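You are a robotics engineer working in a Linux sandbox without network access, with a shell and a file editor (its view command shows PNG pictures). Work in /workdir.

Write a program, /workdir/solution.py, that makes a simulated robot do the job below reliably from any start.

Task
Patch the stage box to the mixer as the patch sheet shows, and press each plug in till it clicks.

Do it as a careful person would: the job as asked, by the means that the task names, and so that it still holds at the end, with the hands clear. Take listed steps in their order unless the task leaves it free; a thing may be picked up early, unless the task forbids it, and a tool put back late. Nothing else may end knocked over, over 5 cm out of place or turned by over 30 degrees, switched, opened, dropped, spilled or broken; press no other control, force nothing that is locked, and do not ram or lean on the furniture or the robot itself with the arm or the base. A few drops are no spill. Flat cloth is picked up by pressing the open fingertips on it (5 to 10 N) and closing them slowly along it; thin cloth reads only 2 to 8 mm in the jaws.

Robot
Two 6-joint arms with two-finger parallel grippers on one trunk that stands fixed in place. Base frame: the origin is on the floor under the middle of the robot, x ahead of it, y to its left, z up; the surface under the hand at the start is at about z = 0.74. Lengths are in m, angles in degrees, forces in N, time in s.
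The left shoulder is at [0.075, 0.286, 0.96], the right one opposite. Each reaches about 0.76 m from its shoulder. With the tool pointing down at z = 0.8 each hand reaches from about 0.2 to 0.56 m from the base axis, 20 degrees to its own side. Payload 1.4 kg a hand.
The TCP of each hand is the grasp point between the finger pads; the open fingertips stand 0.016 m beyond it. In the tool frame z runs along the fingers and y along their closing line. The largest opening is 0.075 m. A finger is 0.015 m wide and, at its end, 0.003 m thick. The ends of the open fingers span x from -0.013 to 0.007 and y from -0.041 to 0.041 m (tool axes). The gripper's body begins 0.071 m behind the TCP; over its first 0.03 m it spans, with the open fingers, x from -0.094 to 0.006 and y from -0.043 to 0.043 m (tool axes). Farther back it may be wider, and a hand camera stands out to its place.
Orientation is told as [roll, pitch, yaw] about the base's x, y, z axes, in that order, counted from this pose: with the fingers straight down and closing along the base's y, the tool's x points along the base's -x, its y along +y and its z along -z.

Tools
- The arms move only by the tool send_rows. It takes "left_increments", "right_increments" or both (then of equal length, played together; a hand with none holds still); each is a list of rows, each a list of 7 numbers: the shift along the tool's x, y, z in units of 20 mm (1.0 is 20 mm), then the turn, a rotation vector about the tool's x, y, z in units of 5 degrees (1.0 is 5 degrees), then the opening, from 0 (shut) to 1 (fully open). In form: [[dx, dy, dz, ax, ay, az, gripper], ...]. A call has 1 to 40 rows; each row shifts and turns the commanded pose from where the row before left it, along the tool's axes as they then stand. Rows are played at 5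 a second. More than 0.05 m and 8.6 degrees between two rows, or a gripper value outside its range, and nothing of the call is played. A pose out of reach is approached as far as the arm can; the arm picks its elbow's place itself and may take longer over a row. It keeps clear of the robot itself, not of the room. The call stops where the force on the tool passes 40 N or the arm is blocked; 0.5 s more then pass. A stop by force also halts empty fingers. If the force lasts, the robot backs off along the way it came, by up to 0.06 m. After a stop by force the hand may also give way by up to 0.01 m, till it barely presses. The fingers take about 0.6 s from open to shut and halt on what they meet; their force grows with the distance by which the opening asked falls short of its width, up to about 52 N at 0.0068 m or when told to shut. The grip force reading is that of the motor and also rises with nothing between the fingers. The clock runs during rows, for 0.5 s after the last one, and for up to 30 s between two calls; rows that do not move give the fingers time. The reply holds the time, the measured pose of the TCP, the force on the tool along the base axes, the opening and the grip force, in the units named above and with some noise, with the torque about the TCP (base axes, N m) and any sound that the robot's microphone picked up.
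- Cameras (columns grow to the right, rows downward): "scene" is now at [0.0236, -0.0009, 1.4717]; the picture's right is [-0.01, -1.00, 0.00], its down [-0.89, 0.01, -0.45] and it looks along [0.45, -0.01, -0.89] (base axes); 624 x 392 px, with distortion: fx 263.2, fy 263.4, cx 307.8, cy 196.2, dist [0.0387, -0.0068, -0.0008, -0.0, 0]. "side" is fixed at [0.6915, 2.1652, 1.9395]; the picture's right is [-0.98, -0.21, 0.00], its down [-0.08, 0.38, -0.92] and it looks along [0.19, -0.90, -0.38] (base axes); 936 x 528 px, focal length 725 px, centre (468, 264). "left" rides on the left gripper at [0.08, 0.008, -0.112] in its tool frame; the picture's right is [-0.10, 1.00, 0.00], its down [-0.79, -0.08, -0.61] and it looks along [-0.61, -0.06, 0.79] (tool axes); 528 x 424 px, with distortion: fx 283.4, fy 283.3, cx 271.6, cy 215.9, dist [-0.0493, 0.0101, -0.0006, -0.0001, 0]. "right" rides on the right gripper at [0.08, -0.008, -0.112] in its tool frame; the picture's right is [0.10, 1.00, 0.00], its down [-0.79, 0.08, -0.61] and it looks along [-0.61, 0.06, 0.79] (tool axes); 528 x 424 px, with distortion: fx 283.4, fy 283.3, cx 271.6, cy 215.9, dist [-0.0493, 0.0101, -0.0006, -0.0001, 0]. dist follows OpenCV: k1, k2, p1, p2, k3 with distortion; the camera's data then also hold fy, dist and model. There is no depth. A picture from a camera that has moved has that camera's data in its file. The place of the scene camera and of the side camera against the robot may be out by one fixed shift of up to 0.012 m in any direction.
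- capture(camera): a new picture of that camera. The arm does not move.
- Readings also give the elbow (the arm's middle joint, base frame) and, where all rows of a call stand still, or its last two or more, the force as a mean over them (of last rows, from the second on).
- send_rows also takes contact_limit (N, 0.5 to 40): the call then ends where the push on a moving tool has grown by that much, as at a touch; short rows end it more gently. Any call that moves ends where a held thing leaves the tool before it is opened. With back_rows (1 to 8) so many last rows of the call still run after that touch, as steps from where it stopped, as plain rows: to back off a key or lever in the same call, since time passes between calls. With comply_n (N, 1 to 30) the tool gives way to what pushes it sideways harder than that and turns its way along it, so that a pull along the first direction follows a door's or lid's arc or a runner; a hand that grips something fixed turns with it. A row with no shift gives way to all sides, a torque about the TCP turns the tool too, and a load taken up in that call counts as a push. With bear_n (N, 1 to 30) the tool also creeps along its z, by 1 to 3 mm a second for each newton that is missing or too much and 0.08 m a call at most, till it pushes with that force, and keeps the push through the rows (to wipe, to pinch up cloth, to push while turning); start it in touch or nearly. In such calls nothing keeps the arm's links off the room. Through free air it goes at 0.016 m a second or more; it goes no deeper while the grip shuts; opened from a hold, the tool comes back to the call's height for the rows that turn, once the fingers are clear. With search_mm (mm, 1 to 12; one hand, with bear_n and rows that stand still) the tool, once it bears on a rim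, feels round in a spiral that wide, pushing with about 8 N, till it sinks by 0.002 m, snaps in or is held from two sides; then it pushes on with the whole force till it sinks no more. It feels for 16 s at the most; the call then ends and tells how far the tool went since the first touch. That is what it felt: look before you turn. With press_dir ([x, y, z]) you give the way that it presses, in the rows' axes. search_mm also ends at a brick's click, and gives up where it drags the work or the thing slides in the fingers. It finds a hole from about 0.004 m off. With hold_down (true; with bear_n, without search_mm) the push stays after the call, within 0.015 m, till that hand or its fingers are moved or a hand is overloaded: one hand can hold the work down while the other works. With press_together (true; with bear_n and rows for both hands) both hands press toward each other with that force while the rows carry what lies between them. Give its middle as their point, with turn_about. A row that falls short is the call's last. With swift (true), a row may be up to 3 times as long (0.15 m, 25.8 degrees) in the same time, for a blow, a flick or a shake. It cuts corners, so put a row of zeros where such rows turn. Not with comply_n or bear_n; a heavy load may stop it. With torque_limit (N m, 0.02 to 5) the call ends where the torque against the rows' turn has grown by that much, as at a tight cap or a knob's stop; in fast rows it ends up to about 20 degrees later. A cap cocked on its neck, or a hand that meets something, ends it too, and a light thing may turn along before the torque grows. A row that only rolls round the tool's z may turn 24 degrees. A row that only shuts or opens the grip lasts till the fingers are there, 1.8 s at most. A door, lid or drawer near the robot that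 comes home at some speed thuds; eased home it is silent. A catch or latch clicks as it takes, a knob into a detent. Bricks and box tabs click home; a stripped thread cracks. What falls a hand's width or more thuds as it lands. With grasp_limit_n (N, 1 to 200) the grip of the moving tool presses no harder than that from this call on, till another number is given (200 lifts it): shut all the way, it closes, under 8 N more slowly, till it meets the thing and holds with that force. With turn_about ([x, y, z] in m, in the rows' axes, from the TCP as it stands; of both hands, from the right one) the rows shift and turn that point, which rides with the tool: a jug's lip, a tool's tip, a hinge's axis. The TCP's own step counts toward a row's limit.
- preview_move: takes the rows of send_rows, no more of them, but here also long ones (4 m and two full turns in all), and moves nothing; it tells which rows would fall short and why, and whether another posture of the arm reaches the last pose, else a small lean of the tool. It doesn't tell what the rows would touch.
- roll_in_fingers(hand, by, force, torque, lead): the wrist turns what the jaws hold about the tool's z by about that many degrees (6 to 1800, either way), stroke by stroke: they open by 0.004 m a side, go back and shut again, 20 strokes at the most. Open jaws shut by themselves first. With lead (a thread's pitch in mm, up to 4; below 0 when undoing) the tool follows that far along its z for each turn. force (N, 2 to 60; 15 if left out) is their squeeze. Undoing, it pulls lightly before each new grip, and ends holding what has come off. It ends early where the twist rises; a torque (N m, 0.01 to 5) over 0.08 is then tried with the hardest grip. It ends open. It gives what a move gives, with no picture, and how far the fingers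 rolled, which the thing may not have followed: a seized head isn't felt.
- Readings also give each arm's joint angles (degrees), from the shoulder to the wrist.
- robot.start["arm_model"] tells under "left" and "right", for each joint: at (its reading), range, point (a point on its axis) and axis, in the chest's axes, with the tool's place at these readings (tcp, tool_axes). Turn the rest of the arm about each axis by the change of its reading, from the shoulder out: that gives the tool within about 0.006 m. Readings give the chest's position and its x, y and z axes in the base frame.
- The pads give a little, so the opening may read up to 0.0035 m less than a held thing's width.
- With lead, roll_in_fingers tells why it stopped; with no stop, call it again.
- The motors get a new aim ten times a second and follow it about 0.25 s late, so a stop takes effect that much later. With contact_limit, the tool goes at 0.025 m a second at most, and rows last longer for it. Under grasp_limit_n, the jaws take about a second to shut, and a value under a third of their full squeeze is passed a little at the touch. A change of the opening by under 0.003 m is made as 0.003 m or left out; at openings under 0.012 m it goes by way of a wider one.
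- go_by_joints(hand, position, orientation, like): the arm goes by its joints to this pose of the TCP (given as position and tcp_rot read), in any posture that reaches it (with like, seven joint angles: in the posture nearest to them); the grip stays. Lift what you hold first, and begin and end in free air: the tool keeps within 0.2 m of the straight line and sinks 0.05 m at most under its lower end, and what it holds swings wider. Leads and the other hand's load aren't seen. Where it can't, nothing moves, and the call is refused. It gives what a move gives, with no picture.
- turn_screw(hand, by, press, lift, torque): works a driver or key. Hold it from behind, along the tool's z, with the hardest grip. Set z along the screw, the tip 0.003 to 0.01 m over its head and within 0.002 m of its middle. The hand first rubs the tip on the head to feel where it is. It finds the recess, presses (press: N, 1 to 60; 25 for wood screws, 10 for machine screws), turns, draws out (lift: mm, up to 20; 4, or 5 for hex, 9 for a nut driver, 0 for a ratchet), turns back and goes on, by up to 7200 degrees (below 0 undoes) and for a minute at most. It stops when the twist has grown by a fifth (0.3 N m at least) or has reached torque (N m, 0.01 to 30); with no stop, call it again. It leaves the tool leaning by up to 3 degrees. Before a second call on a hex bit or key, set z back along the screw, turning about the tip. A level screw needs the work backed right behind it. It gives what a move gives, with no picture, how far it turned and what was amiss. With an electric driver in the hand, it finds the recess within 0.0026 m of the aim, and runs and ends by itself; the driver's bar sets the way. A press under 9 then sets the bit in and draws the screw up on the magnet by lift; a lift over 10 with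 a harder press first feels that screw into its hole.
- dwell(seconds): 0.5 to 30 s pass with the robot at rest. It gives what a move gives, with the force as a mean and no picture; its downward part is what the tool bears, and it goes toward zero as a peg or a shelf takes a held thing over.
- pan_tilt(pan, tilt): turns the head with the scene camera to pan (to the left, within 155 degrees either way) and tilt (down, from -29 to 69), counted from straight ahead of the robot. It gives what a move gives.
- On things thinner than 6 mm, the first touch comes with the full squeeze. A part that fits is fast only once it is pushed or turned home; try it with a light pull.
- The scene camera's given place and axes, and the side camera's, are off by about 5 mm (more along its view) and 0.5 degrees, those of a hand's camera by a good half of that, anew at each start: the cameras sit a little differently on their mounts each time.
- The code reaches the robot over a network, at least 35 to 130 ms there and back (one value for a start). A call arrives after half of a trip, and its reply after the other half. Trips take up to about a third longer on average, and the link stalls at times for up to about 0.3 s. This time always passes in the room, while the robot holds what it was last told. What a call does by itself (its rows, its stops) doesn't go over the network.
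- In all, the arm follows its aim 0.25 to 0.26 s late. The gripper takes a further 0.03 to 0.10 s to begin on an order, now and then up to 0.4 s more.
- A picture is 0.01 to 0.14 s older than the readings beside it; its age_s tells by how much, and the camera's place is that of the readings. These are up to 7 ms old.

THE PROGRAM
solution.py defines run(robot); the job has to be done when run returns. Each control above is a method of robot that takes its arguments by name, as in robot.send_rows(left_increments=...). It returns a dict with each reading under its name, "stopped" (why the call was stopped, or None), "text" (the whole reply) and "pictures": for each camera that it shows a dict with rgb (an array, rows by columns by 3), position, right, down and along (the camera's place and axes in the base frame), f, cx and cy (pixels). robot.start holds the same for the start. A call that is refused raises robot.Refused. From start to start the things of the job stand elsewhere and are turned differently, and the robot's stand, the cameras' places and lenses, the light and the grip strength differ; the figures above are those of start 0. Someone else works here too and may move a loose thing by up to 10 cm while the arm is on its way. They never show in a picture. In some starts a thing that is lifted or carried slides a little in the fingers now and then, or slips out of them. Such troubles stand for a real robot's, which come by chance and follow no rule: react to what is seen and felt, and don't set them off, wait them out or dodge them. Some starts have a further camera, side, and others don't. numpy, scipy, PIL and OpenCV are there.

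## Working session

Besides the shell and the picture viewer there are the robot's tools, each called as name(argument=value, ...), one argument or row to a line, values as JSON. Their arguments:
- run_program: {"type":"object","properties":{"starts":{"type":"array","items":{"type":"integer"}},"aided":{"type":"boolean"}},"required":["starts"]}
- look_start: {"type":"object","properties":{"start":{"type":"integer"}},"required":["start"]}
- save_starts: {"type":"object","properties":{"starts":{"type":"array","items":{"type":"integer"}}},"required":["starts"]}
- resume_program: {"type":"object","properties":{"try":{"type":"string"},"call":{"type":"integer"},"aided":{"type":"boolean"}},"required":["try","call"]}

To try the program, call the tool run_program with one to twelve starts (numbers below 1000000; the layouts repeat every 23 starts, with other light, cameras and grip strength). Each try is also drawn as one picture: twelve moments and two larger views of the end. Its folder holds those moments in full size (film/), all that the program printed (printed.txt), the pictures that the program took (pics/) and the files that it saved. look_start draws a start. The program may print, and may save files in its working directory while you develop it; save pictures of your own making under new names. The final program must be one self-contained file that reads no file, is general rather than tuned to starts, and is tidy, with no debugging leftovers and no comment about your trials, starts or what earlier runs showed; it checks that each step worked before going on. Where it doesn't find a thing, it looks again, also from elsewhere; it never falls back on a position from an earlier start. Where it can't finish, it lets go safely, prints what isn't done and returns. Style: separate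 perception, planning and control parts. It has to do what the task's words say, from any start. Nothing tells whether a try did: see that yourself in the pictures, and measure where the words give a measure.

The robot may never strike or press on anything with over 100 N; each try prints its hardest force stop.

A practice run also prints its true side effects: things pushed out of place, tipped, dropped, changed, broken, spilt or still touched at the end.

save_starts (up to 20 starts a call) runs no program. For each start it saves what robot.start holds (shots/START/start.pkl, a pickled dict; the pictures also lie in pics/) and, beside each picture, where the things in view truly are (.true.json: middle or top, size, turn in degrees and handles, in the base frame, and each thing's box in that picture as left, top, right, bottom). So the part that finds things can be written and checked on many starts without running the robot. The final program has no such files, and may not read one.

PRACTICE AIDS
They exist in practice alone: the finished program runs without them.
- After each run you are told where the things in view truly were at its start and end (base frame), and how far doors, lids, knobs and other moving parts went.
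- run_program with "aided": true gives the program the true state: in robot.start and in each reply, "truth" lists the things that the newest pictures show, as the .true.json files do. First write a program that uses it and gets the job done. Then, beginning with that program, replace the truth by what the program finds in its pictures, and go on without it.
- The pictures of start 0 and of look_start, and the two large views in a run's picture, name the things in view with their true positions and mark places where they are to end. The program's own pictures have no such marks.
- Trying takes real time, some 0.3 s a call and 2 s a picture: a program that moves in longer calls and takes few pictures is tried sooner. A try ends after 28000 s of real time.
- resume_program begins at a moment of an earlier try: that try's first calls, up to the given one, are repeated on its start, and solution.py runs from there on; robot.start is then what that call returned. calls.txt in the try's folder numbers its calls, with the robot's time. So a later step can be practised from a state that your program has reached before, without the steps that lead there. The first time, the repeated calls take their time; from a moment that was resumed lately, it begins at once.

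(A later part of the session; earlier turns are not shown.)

```bash
cd /workdir && cat src/80_job.py | head -420
```

```text
# ======================================================================================================================
# The job
# ======================================================================================================================

PARKING = {hand: solve_joints(hand, frame(tool_rotation(0, -10, 0), (0.27, 0.4 * SIDE[hand], 1.02)))[0] for hand in HANDS}
CALIBRATION_VIEWS = [(0.26, (0, -5, 0)), (0.21, (-20, -30, -25)), (0.22, (15, 10, -70)), (0.22, (-15, 5, 35)),
                     (0.2, (10, -40, 10))]
END_ON, STEEP = 22 * DEG, 0.62
SIDES = np.arange(36) * 10 * DEG


class Plug:
    """One end of a lead: its socket, its last known pose, and the odds of its stripe being on each side of that pose."""

    def __init__(self, colour, kind, socket_name):
        self.colour, self.kind, self.panel = colour, kind, PANEL_OF[kind]
        self.index = SOCKET_NAMES[self.panel].index(socket_name)
        self.pose, self.odds, self.partner = None, np.ones(len(SIDES)), None
        self.setbacks, self.failed_grasps = 0, []

    def __str__(self):
        return f"{self.colour} {self.kind} plug"

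    def socket(self, calibration):
        return socket_pose(calibration.panel(self.panel), self.index)

    def middle(self):
        return apply(self.pose, 22 * MM * Z)

    def mismatch(self, fit):
        """Below 0 where a fit of the lead's colour looks like this end rather than the other."""
        looks = np.nan_to_num(fit.front - SILVER) * (10 if self.kind == "female" else -10)
        near = self.pose is not None and np.linalg.norm(fit.pose[:3, 3] - self.pose[:3, 3]) < 0.015
        return max(looks, -1.5) - 0.7 * near + 2 * (1 - fit.share)

    def note(self, fit, picture, afresh=False):
        """Takes in a fit. Where it shows no stripe, the pose is rolled to where the stripe most likely is."""
        self.pose = fit.pose
        if fit.with_stripe:
            self.odds = np.where(SIDES == 0, 1, 0.002)
            return
        outward = -ring(SIDES)
        points = STRIPE_RADIUS * outward[:, None] + np.linspace(*STRIPE, 6)[:, None] * Z
        shown = picture.shows(apply(fit.pose, points.reshape(-1, 3))).reshape(len(SIDES), -1).mean(1)
        shown *= np.clip((outward @ unit(apply(inverse(fit.pose), picture.pose[:3, 3]) - points.mean((0, 1))) - 0.3) / 0.3, 0, 1)
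        odds = (1 if afresh else self.odds) * (1 - 0.97 * shown ** 2)
        best = (np.exp(3 * np.cos(SIDES - SIDES[:, None])) @ odds).argmax()
        self.pose, self.odds = fit.pose @ frame(turn(SIDES[best] * Z)), np.roll(odds, -best)


class Job:
    """Carries out the patch, one plug after the other."""

    def __init__(self, robot):
        self.calibration = Calibration()
        self.arms = Arms(robot, self.calibration)
        self.room = Room(self.calibration)
        self.plugs, self.random = [], np.random.default_rng(0)
        self.hand = self.held = self.leash = None

    # ---- getting about

    def posture(self, hand):
        return Posture(hand, self.arms.joints(hand), self.arms.opening(hand), self.held if hand == self.hand else None)

    def travel(self, hand, joints, opening=None):
        """Goes to joint angles by a free way; the fingers are set first."""
        if np.abs(joints - self.arms.joints(hand)).max() < 1.5 * DEG and opening is None:
            return
        if opening is not None:
            self.arms.grip(hand, opening)
        load = (self.held, self.leash) if hand == self.hand else ()
        route = plan_route(self.room, hand, self.arms.joints(hand), joints, self.arms.opening(hand), self.posture(OTHER[hand]), *load)
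        self.arms.travel(hand, route, 0.7 if load else 1.0)

    def travel_to(self, hand, pose, opening=None):
        self.travel(hand, solve_joints(hand, pose)[0], opening)

    def park(self, hand):
        self.travel(hand, PARKING[hand])

    def view(self, hand, target, distance, orientation, opening=None):
        """A picture of a point, with the tool about at an orientation that is given as for the left hand."""
        self.park(OTHER[hand])
        rotation = tool_rotation(*np.multiply(orientation, (SIDE[hand], 1, SIDE[hand])))
        joints, cost = plan_view(self.room, hand, np.asarray(target), distance, rotation, self.posture(OTHER[hand]))
        if cost == np.inf:
            raise Trouble(f"the {hand} hand cannot look there")
        self.travel(hand, joints, opening)
        return self.arms.picture(hand)

    def look_down(self, target, distance, wobble=0.0):
        """A picture from above, by the nearer hand or by the one that holds a plug."""
        hand = self.hand or HANDS[int(target[1] < self.mixer_row()[1] / 2)]
        out = target - arm_base(hand)
        orientation = (0, 8, SIDE[hand] * np.arctan2(out[1], out[0]) / DEG) + self.random.normal(0, wobble, 3) * (1, 1, 2)
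        return self.view(hand, target, distance, orientation, None if self.hand else FULL_OPENING)

    def sweep(self, hints, spread, count):
        """Yields pictures that cover more and more of the table, beginning round the hinted points."""
        points = box_corners(np.arange(0.17, 0.68, 0.03), np.arange(-0.75, 0.75, 0.03), [self.calibration.table() + 0.01])
        points = points[self.room.sheet.gap(points) > 0]
        odds = (1 + (np.linalg.norm((points[:, None] - hints)[..., :2], axis=-1).min(1) / spread) ** 2) ** -2.0
        nearness = np.exp(-((points[:, None] - points) ** 2).sum(-1) / 0.07 ** 2)
        for _ in range(count):
            aim = (nearness @ odds).argmax()
            odds *= 1 - 0.7 * nearness[aim]
            try:
                picture = self.look_down(points[aim], 0.3)
            except Trouble:
                continue
            yield picture
            seen = np.all([picture.shows(points + 0.03 * way) for way in (X, -X, Y, -Y)], 0)
            odds *= 1 - 0.98 * (seen & (unit(picture.pose[:3, 3] - points)[:, 2] > STEEP))

    # ---- the panels

    def mixer_row(self):
        """The middle of the mixer's sockets, as far as it is known yet."""
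        for name, behind in zip(PANELS, (0, 0.12)):
            if name in self.calibration.place_of:
                return apply(self.calibration.panel(name), -behind * X)
        return np.array([0.4, -0.05, NOMINAL_TABLE + PANEL_HEIGHT])

    def sight_panels(self, picture, names=PANELS, leeway=0.01):
        """Looks for panels anywhere in a picture. Returns whether all were found."""
        fits = {name: find_panel(picture, name, self.calibration.table() + PANEL_HEIGHT) for name in names}
        for name, fit in fits.items():
            if fit is not None:
                moved = name not in self.calibration.place_of or separation(self.calibration.panel(name), fit.pose)[0] > leeway
                self.calibration.add_sight(picture.hand, picture.read, picture.pose, name, fit, moved)
        if any(fits.values()):
            self.calibration.solve()
        return all(fits.values())

    def calibrate(self):
        """Shows the panels to each hand's camera from several sides."""
        for hand in HANDS:
            pictures = []
            for distance, orientation in CALIBRATION_VIEWS * 3:
                lost = len(pictures) > 0 and len(self.calibration.sights[hand]) < len(pictures)
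                target = self.mixer_row() + (0.02, 0.02 * SIDE[hand], 0) + lost * self.random.uniform(-1, 1, 3) * (0.06, 0.15, 0)
                try:
                    pictures.append(self.view(hand, target, distance + 0.05 * lost, orientation, FULL_OPENING))
                except Trouble:
                    continue
                self.sight_panels(pictures[-1], leeway=0.045 if len(self.calibration.sights[hand]) < 5 else 0.02)
                if len(self.calibration.place_of) == len(PANELS):
                    self.room.keep_off_sheet()
                    if len(pictures) >= len(CALIBRATION_VIEWS) and len(self.calibration.sights[hand]) >= 6:
                        break
            else:
                raise Trouble(f"the {hand} hand's camera does not find the mixer and the stage box")
            self.calibration.mount_fits[hand] = fit_mount(hand, pictures)
            self.calibration.solve()

    def find_panel_again(self, name):
        for wobble in (0, 10, 15, 20):
            target = apply(self.calibration.panel(name), -0.02 * X) + self.random.normal(0, wobble * 2 * MM, 3) * (1, 1, 0)
            with suppress(Trouble):
                if self.sight_panels(self.look_down(target, 0.25, wobble), [name], leeway=3 * MM):
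                    return

    def panels_in_place(self, picture):
        """Checks the panels that a picture shows enough of, and looks for any that is not where it was."""
        for name in PANELS:
            fit = fit_panel(picture, name, self.calibration.panel(name), 5 * MM, 2 * DEG)
            steep = unit(picture.pose[:3, 3] - fit.pose[:3, 3])[2] > 0.5
            if steep and fit.expected > 60 and (fit.share < 0.35 or separation(self.calibration.panel(name), fit.pose)[0] > 0.012):
                self.find_panel_again(name)

    # ---- the sheet

    def read_sheet(self):
        """Looks at the sheet till each of its cells has read the same twice, and lists the plugs that it calls for."""
        readings = {(row, column): [] for row in range(len(ROW_X)) for column in COLUMN_Y}
        target, sheet = apply(self.calibration.panel("stage box"), (0.2, 0, 0.07)), None
        for number in range(16):
            wobble = self.random.normal(0, min(number / 3, 1), 3)
            try:
                picture = self.view(HANDS[(number + 1) % 2], target + wobble * (0, 0.03 if sheet is not None else 0.1, 0.02),
                                    0.38, (0, -46, 0) + 6 * wobble, FULL_OPENING)
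            except Trouble:
                continue
            pose = find_sheet(picture, self.calibration.table())
            if pose is None:
                continue
            sheet = pose
            self.room.keep_off_sheet(sheet)
            for cell, texts in readings.items():
                texts += filter(None, [read_cell(picture, sheet, *cell)])
            unsure = unsure_cells(readings)
            if not unsure:
                break
            target = apply(sheet, np.mean([(ROW_X[row], 0.6 * COLUMN_Y[column], 0) for row, column in unsure], 0))
        else:
            raise Trouble("the patch sheet cannot be read")
        for row in range(len(ROW_X)):
            ends = [Plug(readings[row, "lead"][-1], kind, readings[row, PANEL_OF[kind]][-1]) for kind in KINDS]
            ends[0].partner, ends[1].partner = ends[::-1]
            self.plugs += ends

    # ---- finding plugs

    def loose_plugs(self):
        return [plug for plug in self.plugs if plug not in self.room.seated]

    def scan(self, picture, colours, near=None):
        """Notes the loose plugs of some colours that a picture shows (within 0.15 of a point), and returns them."""
        found, table, eye = [], self.calibration.table(), picture.pose[:3, 3]

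        def worth_trying(spot):
            ray = picture.rays([spot])[0]
            return (-ray[2] > STEEP and all(np.linalg.norm(np.cross(band - eye, ray)) > 0.015 for band in seated)
                    and (near is None or np.linalg.norm(np.cross(near - eye, ray)) < 0.15))

        for colour in colours:
            seated = [apply(plug.socket(self.calibration), AT_BAND[:3, 3]) for plug in self.room.seated if plug.colour == colour]
            ends = [plug for plug in self.loose_plugs() if plug.colour == colour]
            fits = find_plugs(picture, colour, table, worth_trying) if ends else []
            for plug, fit in sorted(((plug, fit) for plug in ends for fit in fits), key=lambda pair: pair[0].mismatch(pair[1])):
                if plug not in found and fit in fits and plug.mismatch(fit) < (0 if len(ends) == 2 else 1.3):
                    plug.note(fit, picture, afresh=True)
                    found.append(plug)
                    fits.remove(fit)
        return found

    def survey(self):
        beside_mixer = apply(self.calibration.panel("mixer"), [(-0.07, y, 0) for y in (-0.29, 0.26, 0.4)])
        for picture in self.sweep(beside_mixer, 0.15, 8):
            self.scan(picture, {plug.colour for plug in self.plugs if plug.pose is None})
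            if all(plug.pose is not None for plug in self.plugs):
                break

    def look_closely(self, plug):
        """Looks where a plug is thought to lie, and at what lies round it. Returns whether it is there."""
        target = plug.middle()
        target[2] = min(target[2], self.room.ground(target) + 0.03)
        try:
            picture = self.look_down(target, 0.22, min(6 * plug.setbacks, 15))
        except Trouble:
            return False
        found = self.scan(picture, HUES, target)
        self.panels_in_place(picture)
        return plug in found and np.linalg.norm(plug.middle() - target) < 0.06

    def look_into_sockets(self, plugs, views=2):
        """Looks for plugs of one panel in their sockets. Returns how far above home each that is there stands."""
        name, heights = plugs[0].panel, {}
        for number in range(views):
            unseen = [plug for plug in plugs if plug not in heights]
            if not unseen:
                break
            target = np.mean([apply(plug.socket(self.calibration), 0.015 * Z) for plug in unseen], 0)
            hand = HANDS[(int(target[1] < self.mixer_row()[1] / 2) + number) % 2]
            try:
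                picture = self.view(hand, target, 0.21, (0, -20, 0) + self.random.normal(0, 4 * number, 3), FULL_OPENING)
            except Trouble:
                continue
            panel = fit_panel(picture, name, self.calibration.panel(name), 5 * MM, 0.7 * DEG)
            if panel.share < 0.4:
                self.find_panel_again(name)
                continue
            for plug in unseen:
                home = socket_pose(panel.pose, plug.index) @ shift(z=NOSE_LENGTH[plug.kind] - HOME_DEPTH[plug.kind])
                fit = fit_plug(picture, plug.colour, plug.kind, home, springs((MM, MM, 5 * MM), 2 * DEG), with_nose=False)
                if fit.good():
                    heights[plug], plug.pose = step_between(home, fit.pose)[2], fit.pose
        return heights

    def locate(self, plug):
        """Ends with the plug's pose known from a close look."""
        if plug.pose is not None and separation(plug.pose, plug.socket(self.calibration))[0] < 0.04:
            height = self.look_into_sockets([plug]).get(plug, np.inf)
            self.room.seated += [plug] * int(height < 1 * MM)
            if height < np.inf:
                return
        for _ in range(2):
            before = plug.pose
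            if before is not None and self.look_closely(plug):
                return
            if plug.pose is before:
                break
        hints = [end.middle() for end in (plug, plug.partner) if end.pose is not None] or [self.mixer_row()]
        for picture in self.sweep(np.array(hints[:1]), 0.1 + 0.04 * plug.setbacks, 10):
            if plug in self.scan(picture, [plug.colour]) and self.look_closely(plug):
                return
        raise Trouble(f"the {plug} is nowhere to be seen")

    def refit(self, plug, picture, shifts, turns, about=AT_BAND, with_nose=True):
        """Follows a plug into a new picture; returns its pose with the roll it had, or None if it is not there."""
        before = plug.pose
        if abs(unit(picture.pose[:3, 3] - plug.middle()) @ before[:3, 2]) > np.cos(END_ON):
            return before
        fit = fit_plug(picture, plug.colour, plug.kind, before, springs(shifts, turns, about), with_nose)
        if not fit.good():
            return None
        plug.note(fit, picture)
        return unrolled(fit.pose, before)

    # ---- handling a plug

    def trailed(self, plug, point):
        """Where a plug's tail will be once the other end of its cord has been taken to a point."""
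        tail = apply(plug.pose, TAIL * Z)
        slack = np.sqrt(max((CORD_LENGTH - 0.06) ** 2 - (point[2] - tail[2]) ** 2, 0.01))
        way = (point - tail) * (1, 1, 0)
        return tail + unit(way) * max(np.linalg.norm(way) - slack, 0)

    def planner(self, plug):
        partner, socket = plug.partner, plug.socket(self.calibration)
        if partner in self.room.seated:
            self.leash = apply(partner.socket(self.calibration), TAIL * Z)
        else:
            self.leash = self.trailed(plug if partner.pose is None else partner, apply(socket, (TAIL + 0.03) * Z))
        return GraspPlanner(self.room, socket, self.leash, plug.setbacks)

    def neighbours(self, plug):
        others = [other for other in self.loose_plugs() if other is not plug and other.pose is not None]
        return np.array([apply(other.pose, PLUG_SPINE) for other in others]).reshape(-1, 3)

    def check_grip(self, plug):
        if not self.arms.holds_plug(self.hand):
            raise Trouble(f"the {plug} is not in the {self.hand} hand")

    def study_grasp(self, plug, picture=None, with_nose=True):
        """Sees how the plug sits in the hand that holds it. Returns whether it was seen."""
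        self.check_grip(plug)
        picture = picture or self.arms.picture(self.hand)
        plug.pose = picture.tool @ inverse(self.held)
        across = unit(self.held[:3, 1] * (1, 1, 0))
        pinch = frame(np.c_[np.cross(across, Z), across, Z], self.held[2, 3] * Z)
        seen = any(self.refit(plug, picture, (give * MM, 1 * MM, give * MM), (2 * DEG, 2.4 * give * DEG, 10 * DEG), pinch,
                              with_nose) is not None for give in (2.5, 7))
        self.held = inverse(plug.pose) @ picture.tool
        return seen

    def close_in(self, plug, hand, pose, grasp, tolerance):
        """From the backed-off pose, takes the open fingers round a plug, looking once more on the way, and shuts them."""
        self.arms.settle(hand, pose @ grasp @ shift(z=-22 * MM), 2 * MM, tries=2)
        seen = self.refit(plug, self.arms.picture(hand), 2 * MM, (2 * DEG, 2 * DEG, 10 * DEG))
        if seen is None:
            raise Trouble(f"the {plug} is no longer before the {hand} hand")
        self.arms.settle(hand, unrolled(seen, pose) @ grasp, tolerance, tries=3)
        self.arms.grip(hand, 0)

    def let_go(self, hand):
        if hand == self.hand:
            self.hand = self.held = None
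        self.arms.grip(hand, max(self.arms.grips[hand], LEAVING_OPENING))
        self.arms.move(hand, self.arms.tool(hand) @ shift(z=-BACK_OFF))

    def pull_aside(self, plug, hand, way):
        """Lifts a plug by its pinched cord and lays it down again, nose first, a level shift away."""
        start, tail = self.arms.tool(hand), unit(plug.pose[:3, 2] * (1, 1, 0))
        down = way + (self.calibration.table() + PLUG_RADIUS + 5 * MM - apply(plug.pose, TAIL * Z)[2]) * Z
        high = (self.calibration.table() + 0.13 - start[2, 3]) * Z
        for offset in (high, high + way - 0.05 * tail, down + 0.06 * Z - 0.05 * tail, down):
            self.arms.move(hand, frame(position=offset) @ start)
        plug.pose = frame(position=down) @ plug.pose
        self.let_go(hand)

    def pick(self, plug):
        self.locate(plug)
        if plug in self.room.seated:
            return
        planner, neighbours = self.planner(plug), self.neighbours(plug)
        options = planner.picks(plug.pose, neighbours, plug.failed_grasps)
        if not options:
            raise Trouble(f"no hand can take the {plug} where it lies")
        _, hand, grasp, opening = options[0]
        self.park(OTHER[hand])
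        self.travel_to(hand, plug.pose @ grasp @ shift(z=-BACK_OFF), opening)
        plug.failed_grasps.append(grasp)
        pose = self.refit(plug, self.arms.picture(hand), 4 * MM, (4 * DEG, 4 * DEG, 15 * DEG))
        if pose is None:
            raise Trouble(f"the {plug} is no longer where it was")
        self.close_in(plug, hand, pose, grasp, 1.2 * MM)
        if holds_cord(grasp):
            return self.pull_aside(plug, hand, planner.way_aside(plug.pose, neighbours))
        self.hand, self.held = hand, inverse(plug.pose) @ self.arms.tool(hand)
        self.check_grip(plug)
        self.arms.move(hand, shift(z=0.06) @ self.arms.tool(hand))
        self.study_grasp(plug)
        plug.failed_grasps.clear()

    def put_down(self, plug):
        hand = self.hand
        now = self.arms.tool(hand) @ inverse(self.held)
        pose = self.planner(plug).resting_place(hand, self.held, now, self.neighbours(plug))
        self.travel_to(hand, shift(z=0.03) @ pose @ self.held)
        self.arms.move(hand, pose @ self.held)
        plug.pose = pose
        self.let_go(hand)

    def hand_over(self, plug, planner):
        giver, taker, near = self.hand, OTHER[self.hand], None
        for _ in range(4):
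            grasp, near = planner.next_hand_over(giver, self.held, near)
            self.park(taker)
            self.travel_to(giver, near @ self.held)
            self.study_grasp(plug)
            self.travel_to(taker, plug.pose @ grasp @ shift(z=-BACK_OFF), TAKING_OPENING)
            pose = self.refit(plug, self.arms.picture(taker), 5 * MM, (3 * DEG, 3 * DEG, 15 * DEG))
            if pose is None:
                raise Trouble(f"the {taker} hand does not see the {plug}")
            roll = inverse(pose) @ plug.pose
            self.held = inverse(roll) @ self.held
            if planner.cost_to_go(taker, inverse(roll) @ grasp) < planner.cost_to_go(taker, grasp) + 0.8:
                break
            near = near @ roll
        self.close_in(plug, taker, pose, grasp, 1.2 * MM)
        if not self.arms.holds_plug(taker):
            raise Trouble(f"the {taker} hand missed the {plug}")
        self.hand, self.held = taker, inverse(plug.pose) @ self.arms.tool(taker)
        self.let_go(giver)
        self.study_grasp(plug)

    # ---- plugging in
```

```bash
cd /workdir && cat src/80_job.py | tail -n +420
```

```text
    def sight_socket(self, plug, touching=False):
        """Sees the held plug and its socket in one picture. Returns the socket's pose and where the nose's tip is in it."""
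        picture, nose = self.arms.picture(self.hand), -NOSE_LENGTH[plug.kind] * Z
        if not self.study_grasp(plug, picture, with_nose=False):
            raise Trouble(f"the {plug} is not seen in the {self.hand} hand")
        panel = self.calibration.panel(plug.panel)
        if touching:
            panel = frame(position=apply(plug.pose, nose + 2 * MM * Z) - socket_pose(panel, plug.index)[:3, 3]) @ panel
        fit = fit_panel(picture, plug.panel, panel, 3.5 * MM, (1.5 if touching else 0.7) * DEG)
        if fit.share < 0.5 or fit.count < 30:
            raise PanelMoved(f"the {plug.panel} is not where it was")
        socket = socket_pose(fit.pose, plug.index)
        return socket, apply(inverse(socket) @ plug.pose, nose)

    def hover(self, plug, socket, height):
        back, nose = inverse(self.held), NOSE_LENGTH[plug.kind]
        self.arms.settle(self.hand, socket @ shift(z=nose + height) @ self.held, 0.7 * MM, apply(back, -nose * Z), back[:3, 2], 7)

    def press(self, plug, socket, held, depth, force):
        """Presses the plug along its socket. Returns whether it clicked."""
        nose = NOSE_LENGTH[plug.kind]
        self.arms.push(self.hand, socket @ shift(z=nose - depth) @ held, apply(inverse(held), -nose * Z), -force * Z)
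        return self.arms.heard_click()

    def try_socket(self, plug, aside):
        """Lines the nose up over the socket, or a little aside, and presses it in if it enters. Returns whether it is home."""
        nose = NOSE_LENGTH[plug.kind]
        self.hover(plug, self.sight_socket(plug)[0], 8 * MM)
        socket = self.sight_socket(plug)[0]
        for _ in range(3):
            self.hover(plug, socket @ shift(*aside), 2.5 * MM)
            socket, tip = self.sight_socket(plug)
            if np.linalg.norm(tip[:2] - aside) < 1.3 * MM:
                break
        socket, held = socket @ shift(*aside), self.held
        self.arms.move(self.hand, socket @ shift(z=nose - 1.5 * MM) @ held, 0.1)
        clicked, depths = False, []
        for force in (3, 8):
            clicked = clicked or self.press(plug, socket, held, 2 * MM, force)
            depths += [] if clicked else [-self.sight_socket(plug, touching=True)[1][2]]
        entered = clicked or depths[1] > 2.5 * MM or depths[1] - depths[0] > 0.8 * MM
        for force in range(10, 41, 4) if entered else ():
            clicked = clicked or self.press(plug, socket, held, nose, force)
        self.press(plug, socket, held, nose if entered else 0, 0)
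        if self.sight_socket(plug)[1][2] < (2.5 if clicked else 0.7) * MM - HOME_DEPTH[plug.kind]:
            return True
        self.arms.move(self.hand, socket @ shift(z=nose + 0.01) @ held, 0.3)
        return False

    def insert(self, plug):
        hand, above = self.hand, shift(z=NOSE_LENGTH[plug.kind] + 0.02)
        self.park(OTHER[hand])
        self.travel_to(hand, plug.socket(self.calibration) @ above @ self.held)
        try:
            for aside in (0, 0, 2 * MM, -2 * MM, 4 * MM, -4 * MM):
                if self.try_socket(plug, aside * unit(self.held[:2, 2])):
                    break
            else:
                raise Trouble(f"the {plug} does not go in")
        except Trouble as trouble:
            if self.arms.holds_plug(hand):
                self.arms.move(hand, plug.socket(self.calibration) @ above @ self.held, 0.3)
                if isinstance(trouble, PanelMoved):
                    self.find_panel_again(plug.panel)
            raise
        self.room.seated.append(plug)
        if plug.partner.pose is not None and plug.partner not in self.room.seated:
            plug.partner.pose = frame(position=self.leash - apply(plug.partner.pose, TAIL * Z)) @ plug.partner.pose
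        self.let_go(hand)

    # ---- the whole job

    def advance(self, plug):
        """Takes the next step toward a plug's socket."""
        if self.hand is None:
            return self.pick(plug)
        planner = self.planner(plug)
        if planner.insertion_cost(self.hand, self.held) < 3.5:
            return self.insert(plug)
        if planner.cost_to_go(self.hand, self.held) < np.inf:
            return self.hand_over(plug, planner)
        self.put_down(plug)

    def recover(self, plug):
        """Draws back each hand that does not hold the plug."""
        if self.hand is not None:
            plug.pose = self.arms.tool(self.hand) @ inverse(self.held)
        for hand in HANDS:
            if hand != self.hand or not self.arms.holds_plug(hand):
                if self.arms.grips[hand] < FULL_OPENING and np.abs(self.arms.joints(hand) - PARKING[hand]).max() > 3 * DEG:
                    self.let_go(hand)

    def patch(self, plug):
        """Works on a plug till it is in, or till it lies on the table after some setbacks."""
        limit, in_hand = plug.setbacks + 3, 0
        if plug.panel == "mixer" and all(other.panel != "mixer" for other in self.room.seated):
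            self.find_panel_again("mixer")
        for steps in range(40):
            if plug in self.room.seated or self.hand is None and (plug.setbacks >= limit or steps >= 12):
                return
            try:
                in_hand = 0 if self.hand is None else in_hand
                if self.hand and (in_hand % 4 == 3 or steps >= 16):
                    self.put_down(plug)
                else:
                    self.advance(plug)
            except Trouble as trouble:
                print(f"{plug}: {trouble}")
                plug.setbacks, in_hand = plug.setbacks + 1, in_hand + 1
                self.recover(plug)
        raise Trouble(f"the {plug} can be neither plugged in nor put down")

    def awkwardness(self, plug):
        """The sort key for what to do next. The camera passes low over the mixer while a plug goes into the stage
        box, so those come first; and first of all the ones that lie free and drag no other along."""
        cost = 0.0
        if plug.pose is not None:
            neighbours = self.neighbours(plug)
            cost += ramp(np.linalg.norm(apply(plug.pose, PLUG_SPINE)[:, None] - neighbours, axis=-1).min(0, initial=1), 0.05, 0.02).sum()
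            end = plug if plug.partner.pose is None or plug.partner in self.room.seated else plug.partner
            cost += 10 * np.linalg.norm(end.middle() - plug.socket(self.calibration)[:3, 3])
        return plug.setbacks // 6, KINDS.index(plug.kind), plug.setbacks // 3, plug.pose is None, cost

    def patch_all(self):
        for _ in range(6 * len(self.plugs)):
            waiting = [plug for plug in self.loose_plugs() if plug.setbacks < 12]
            if waiting:
                self.patch(min(waiting, key=self.awkwardness))

    def inspect(self):
        """Looks at all plugs that were put in. Returns whether each is still home; the others count as loose again."""
        amiss = []
        for name in PANELS:
            plugs = [plug for plug in self.room.seated if plug.panel == name]
            heights = self.look_into_sockets(plugs, 4) if plugs else {}
            raised = [plug for plug in heights if heights[plug] > 2 * MM]
            heights.update(self.look_into_sockets(raised) if raised else {})
            amiss += [plug for plug in plugs if heights.get(plug, np.inf) > 2 * MM]
        for plug in amiss:
            print(f"{plug}: not seen home in its socket")
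            self.room.seated.remove(plug)
        return not amiss

    def work(self):
        self.calibrate()
        self.read_sheet()
        self.survey()
        for _ in range(3):
            self.patch_all()
            if self.inspect():
                break

    def withdraw(self):
        """Lets go, low over the table, of what a hand may still hold, and takes both hands out of the way."""
        if self.hand is not None:
            tool = self.arms.tool(self.hand)
            drop = max(tool[2, 3] - self.room.ground(tool[:3, 3]) - 0.04, 0)
            self.arms.move(self.hand, shift(z=-drop) @ tool, contact_limit=15)
            self.let_go(self.hand)
        for hand in HANDS * 2:
            try:
                self.park(hand)
            except Trouble:
                self.arms.move(hand, shift(z=0.05) @ self.arms.tool(hand))


def run(robot):
    job = Job(robot)
    for step in (job.work, job.withdraw):
        try:
            step()
        except Trouble as trouble:
            print(f"Given up: {trouble}")
    undone = [f"the {plug} is not in {plug.panel} socket {SOCKET_NAMES[plug.panel][plug.index]}" for plug in job.loose_plugs()]
    if undone or not job.plugs:
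        print("Not done:", "; ".join(undone) or "no lead is patched")
    else:
        print("All leads are patched as the sheet shows.")
```

```bash
cd /workdir && cat src/60_space.py
```

```text
# ======================================================================================================================
# Planning: free space and routes
# ======================================================================================================================

ROBOT_BODY = [Solid(box_corners((-0.3, 0.166), (-0.5, 0.5), (0.78, 0.862))),
              Solid(box_corners((-0.3, 0.12), (-0.42, 0.42), (0.86, 1.02))),
              Solid(box_corners((-0.3, 0.07), (-0.1, 0.1), (0.5, 1.6)))]
PANEL_SOLIDS = {name: Solid(box_corners(PANEL_X[name], (-PANEL_HALF_WIDTH, PANEL_HALF_WIDTH), (-PANEL_HEIGHT, 0)))
                for name in PANELS}
KNOBS = box_corners((-52 * MM, -77 * MM, -107 * MM, -122 * MM, -137 * MM), SOCKET_Y, (-1 * MM,))
PLUG_SPINE = np.linspace(-5 * MM, TAIL - 5 * MM, 6)[:, None] * Z
CORD_LENGTH = 0.42
HELD_OPENING = 19 * MM


def ramp(value, good, bad):
    """0 at a good value and better, 1 at a bad one, and growing as a square."""
    return np.maximum((value - good) / (bad - good), 0) ** 2


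@lru_cache(maxsize=None)
def gripper_points(hand, millimetres):
    return np.vstack([solid.points for solid in gripper_solids(hand, millimetres)])


class Posture:
    """An arm at many joint angles (n x 6): points on its gripper, and balls that stand for its links and its load."""

    def __init__(self, hand, joints, opening, grasp=None):
        self.hand, self.joints, self.opening = hand, np.atleast_2d(joints), opening
        self.tool, links = arm_links(hand, self.joints)
        self.points = apply(self.tool, gripper_points(hand, round(opening / MM)))
        _, elbow, root, end, wrist = np.moveaxis(links, 1, 0)
        self.balls = np.stack([elbow, wrist] + [root + share * (end - root) for share in np.linspace(0, 1, 7)], 1)
        self.radii = np.array([0.045, 0.042] + [0.04] * 7)
        if grasp is not None:
            self.balls = np.concatenate([self.balls, apply(self.tool @ inverse(grasp), PLUG_SPINE)], 1)
            self.radii = np.r_[self.radii, [PLUG_RADIUS] * len(PLUG_SPINE)]

    def gap_to_points(self, points, radii=0.0):
        return (gripper_gap(self.hand, self.opening, apply(inverse(self.tool), points)) - radii).min(-1)

    def gap_to_arm(self, other):
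        apart = np.linalg.norm(self.balls[:, :, None] - other.balls[:, None], axis=-1) - self.radii[:, None] - other.radii
        gaps = [apart.min((1, 2))]
        near = np.linalg.norm(self.tool[:, :3, 3] - other.tool[:, :3, 3], axis=-1).min() < 0.42
        for a, b in ((self, other), (other, self)):
            gaps += [a.gap_to_points(b.balls, b.radii)] + ([a.gap_to_points(b.points)] if near else [])
        return np.min(np.broadcast_arrays(*gaps), 0)


class Room:
    """What stands in the arms' way: the table, the panels, the sheet, the plugs that are in and the robot's trunk."""

    def __init__(self, calibration):
        self.calibration = calibration
        self.sheet = Solid(box_corners((0.56, 0.9), (-0.4, 0.3), (0.7, 1.08)))
        self.seated = []

    def keep_off_sheet(self, pose=None):
        """Takes the sheet for a tent at a pose, or for one that fills the space behind the stage box."""
        if pose is None:
            wedge = [(x + 0.3 * z, y, z) for x in (0.075, 0.3) for y in (-0.3, 0.3) for z in (-0.05, 0.28)]
            self.sheet = Solid(apply(self.calibration.panel("stage box"), wedge))
        else:
            face = apply(pose, box_corners(SHEET_X, SHEET_Y, [5 * MM]))
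            self.sheet = Solid(np.vstack([face, face + 0.3 * X]))

    def gap(self, posture):
        """The arm's distance from everything but the table. The robot keeps off its own body by its joints as read."""
        as_read = forward(posture.hand, self.calibration.read_joints(posture.hand, posture.joints))
        solids = [(posture.tool @ inverse(as_read), solid) for solid in ROBOT_BODY] + [(np.eye(4), self.sheet)]
        solids += [(self.calibration.panel(name), PANEL_SOLIDS[name]) for name in self.calibration.place_of]
        gaps = []
        for pose, solid in solids:
            gaps.append(solid.gap(apply(inverse(pose), posture.points)).min(1))
            gaps.append((solid.gap(apply(inverse(pose), posture.balls)) - posture.radii).min(1))
        bumps = [apply(plug.socket(self.calibration), PLUG_SPINE) for plug in self.seated]
        bumps += [apply(self.calibration.panel("mixer"), KNOBS)] if "mixer" in self.calibration.place_of else []
        if bumps:
            bumps = np.vstack(bumps)
            gaps.append(posture.gap_to_points(bumps, PLUG_RADIUS))
            gaps.append((np.linalg.norm(posture.balls[:, :, None] - bumps, axis=-1).min(2) - posture.radii).min(1) - PLUG_RADIUS)
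        return np.min(gaps, 0)

    def gap_to_cords(self, points):
        """Roughly how far points are from the cords that rise from seated plugs and arch between them."""
        cords = [np.full(3, np.inf)]
        for plug in self.seated:
            start, end = (apply(end.socket(self.calibration), TAIL * Z) for end in (plug, plug.partner))
            shares = (0, 0.15, 0.3, 0.45) if plug.partner in self.seated else (0,)
            cords += [start] + [start + 0.04 * Z + share * (end - start) for share in shares]
        return np.linalg.norm(points[..., None, :] - cords, axis=-1).min(-1)

    def gap_to_panels(self, points):
        return np.min([PANEL_SOLIDS[name].gap(apply(inverse(self.calibration.panel(name)), points)) for name in PANELS], 0)

    def ground(self, point):
        """The height of what lies under a point."""
        table = self.calibration.table()
        return table + PANEL_HEIGHT * (self.gap_to_panels(np.r_[point[:2], table + 0.02]) < 0)

    def height(self, posture, tips=True):
        """The arm's height over the table, with or without its fingertips."""
        counted = tips | (gripper_points(posture.hand, round(posture.opening / MM))[:, 2] < -20 * MM)
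        lowest = np.minimum(posture.points[:, counted, 2].min(1), (posture.balls[..., 2] - posture.radii).min(1))
        return lowest - self.calibration.table()

    def depth_in_cords(self, posture):
        """How deep the gripper is in the space in which cords lie and arch."""
        depth = 0.05 - self.height(posture)
        for plug in self.seated:
            offset = posture.points - plug.socket(self.calibration)[:3, 3]
            depth = np.maximum(depth, np.minimum(0.16 - offset[..., 2], 0.12 - np.hypot(offset[..., 0], offset[..., 1])).max(1))
        return np.maximum(depth, 0)


def joint_line(a, b, step):
    count = max(1, int(np.ceil(np.abs((b - a) * (1.5, 1.5, 1.5, 1, 1, 1)).max() / step)))
    return a + np.arange(1, count + 1)[:, None] / count * (b - a)


def plan_route(room, hand, start, goal, opening, other, grasp=None, leash=None):
    """Joint angles to pass through on the way to the goal, clear of the room and of the other arm's posture.

    With a plug in the hand, `leash` is the point to which its cord leads.
    """
    def measures(joints):
        posture = Posture(hand, joints, opening, grasp)
        gap = np.minimum(np.minimum(room.gap(posture), room.height(posture)), posture.gap_to_arm(other))
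        reach = np.zeros(len(gap))
        if leash is not None:
            reach = np.linalg.norm(apply(posture.tool @ inverse(grasp), TAIL * Z) - leash, axis=-1)
        return gap, room.depth_in_cords(posture), reach

    def raised(pose, height):
        return shift(z=max(height - pose[2, 3], 0.02)) @ pose

    end_gaps, _, end_reaches = measures(np.array([start, goal]))
    first, last = forward(hand, start), forward(hand, goal)
    middle, table = forward(hand, (start + goal) / 2), room.calibration.table()
    drawn_back = first @ shift(z=-0.06), last @ shift(z=-0.06)
    options = [[], drawn_back[:1], drawn_back[1:]]
    for height in table + np.array([0.15, 0.22, 0.29]):
        options += [[raised(first, height)], [raised(last, height)], [raised(middle, height)],
                    [raised(first, height), raised(last, height)]]
    random, plain = np.random.default_rng(0), len(options)
    for poses in [[middle], [first, last], drawn_back[:1], drawn_back, [first], [first, middle, last]] * 20:
        options.append([frame(position=random.normal((0, 0.03 * SIDE[hand], 0.05), 0.05)) @ pose
                        @ frame(turn(random.normal(0, 0.2, 3))) for pose in poses])
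    best, least = None, np.inf
    for number, vias in enumerate(options):
        if number >= plain and least < np.inf and not best[1]:
            break
        joints, margins = solve_joints(hand, np.array(vias).reshape(-1, 4, 4))
        corners = [start, *joints, goal]
        length = np.linalg.norm(np.diff(corners, axis=0), axis=1).sum()
        if (margins < 3 * DEG).any() or length > least:
            continue
        path = np.vstack([joint_line(a, b, 5 * DEG) for a, b in zip(corners, corners[1:])])
        gap, depth, reach = measures(path)
        tools = forward(hand, path)
        allowed = np.min([max(end_gap, -5 * MM) + 0.15 * separation(end, tools)[0] - 2 * MM
                          for end, end_gap in zip((first, last), end_gaps)] + [np.full(len(path), 0.025)], 0)
        stretch = np.maximum(reach - max(end_reaches.max(), CORD_LENGTH - 0.06), 0).max()
        crowding = np.maximum(allowed - gap, 0).max()
        cost = length + 3 * depth.sum() + 60 * stretch + 200 * crowding
        if (gap > np.minimum(allowed, 6 * MM)).all() and cost < least:
            best, least = (corners[1:], crowding > 5 * MM or stretch > 0.02), cost
    if best is None:
        raise Trouble(f"no free way for the {hand} arm")
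    return best[0]


GAZE = unit(np.array([-0.33, 0, 0.94]))


def camera_views(hand, target, distance, rotations):
    """Tool poses, one for each rotation, that show a point above the fingers in the hand's picture."""
    return frame(rotations, target - rotations @ CAMERA_MOUNT[hand][:3, 3] - distance * (rotations @ GAZE))


def plan_view(room, hand, target, distance, rotation, other, roll_weight=0.3):
    """Joint angles for a look at a point, as near as may be to the wished distance and tool rotation, and their cost."""
    random = np.random.default_rng(0)
    turns = np.vstack([np.zeros(3), random.normal(0, 1, (600, 3)) * random.uniform(0.05, 0.5, (600, 1))])
    farther = np.r_[0, random.uniform(0, 1, 600) ** 3 * 0.12]
    rotations = rotation @ turn(turns)
    joints, margins = solve_joints(hand, camera_views(hand, target, (distance + farther)[:, None], rotations))
    costs = (np.linalg.norm(rotations @ GAZE - rotation @ GAZE, axis=1) + roll_weight * np.linalg.norm(turns, axis=1)
             + 5 * farther + ramp(margins, 15 * DEG, 4 * DEG))
    order = [k for k in np.argsort(costs)[:120] if margins[k] > 6 * DEG]
    if not order:
        return None, np.inf
    posture = Posture(hand, joints[order], FULL_OPENING)
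    gap = np.minimum(np.minimum(room.gap(posture), room.height(posture)), posture.gap_to_arm(other))
    costs = np.where(gap > 0.02, costs[order] + 10 * room.depth_in_cords(posture), np.inf)
    return joints[order[costs.argmin()]], costs.min()
```

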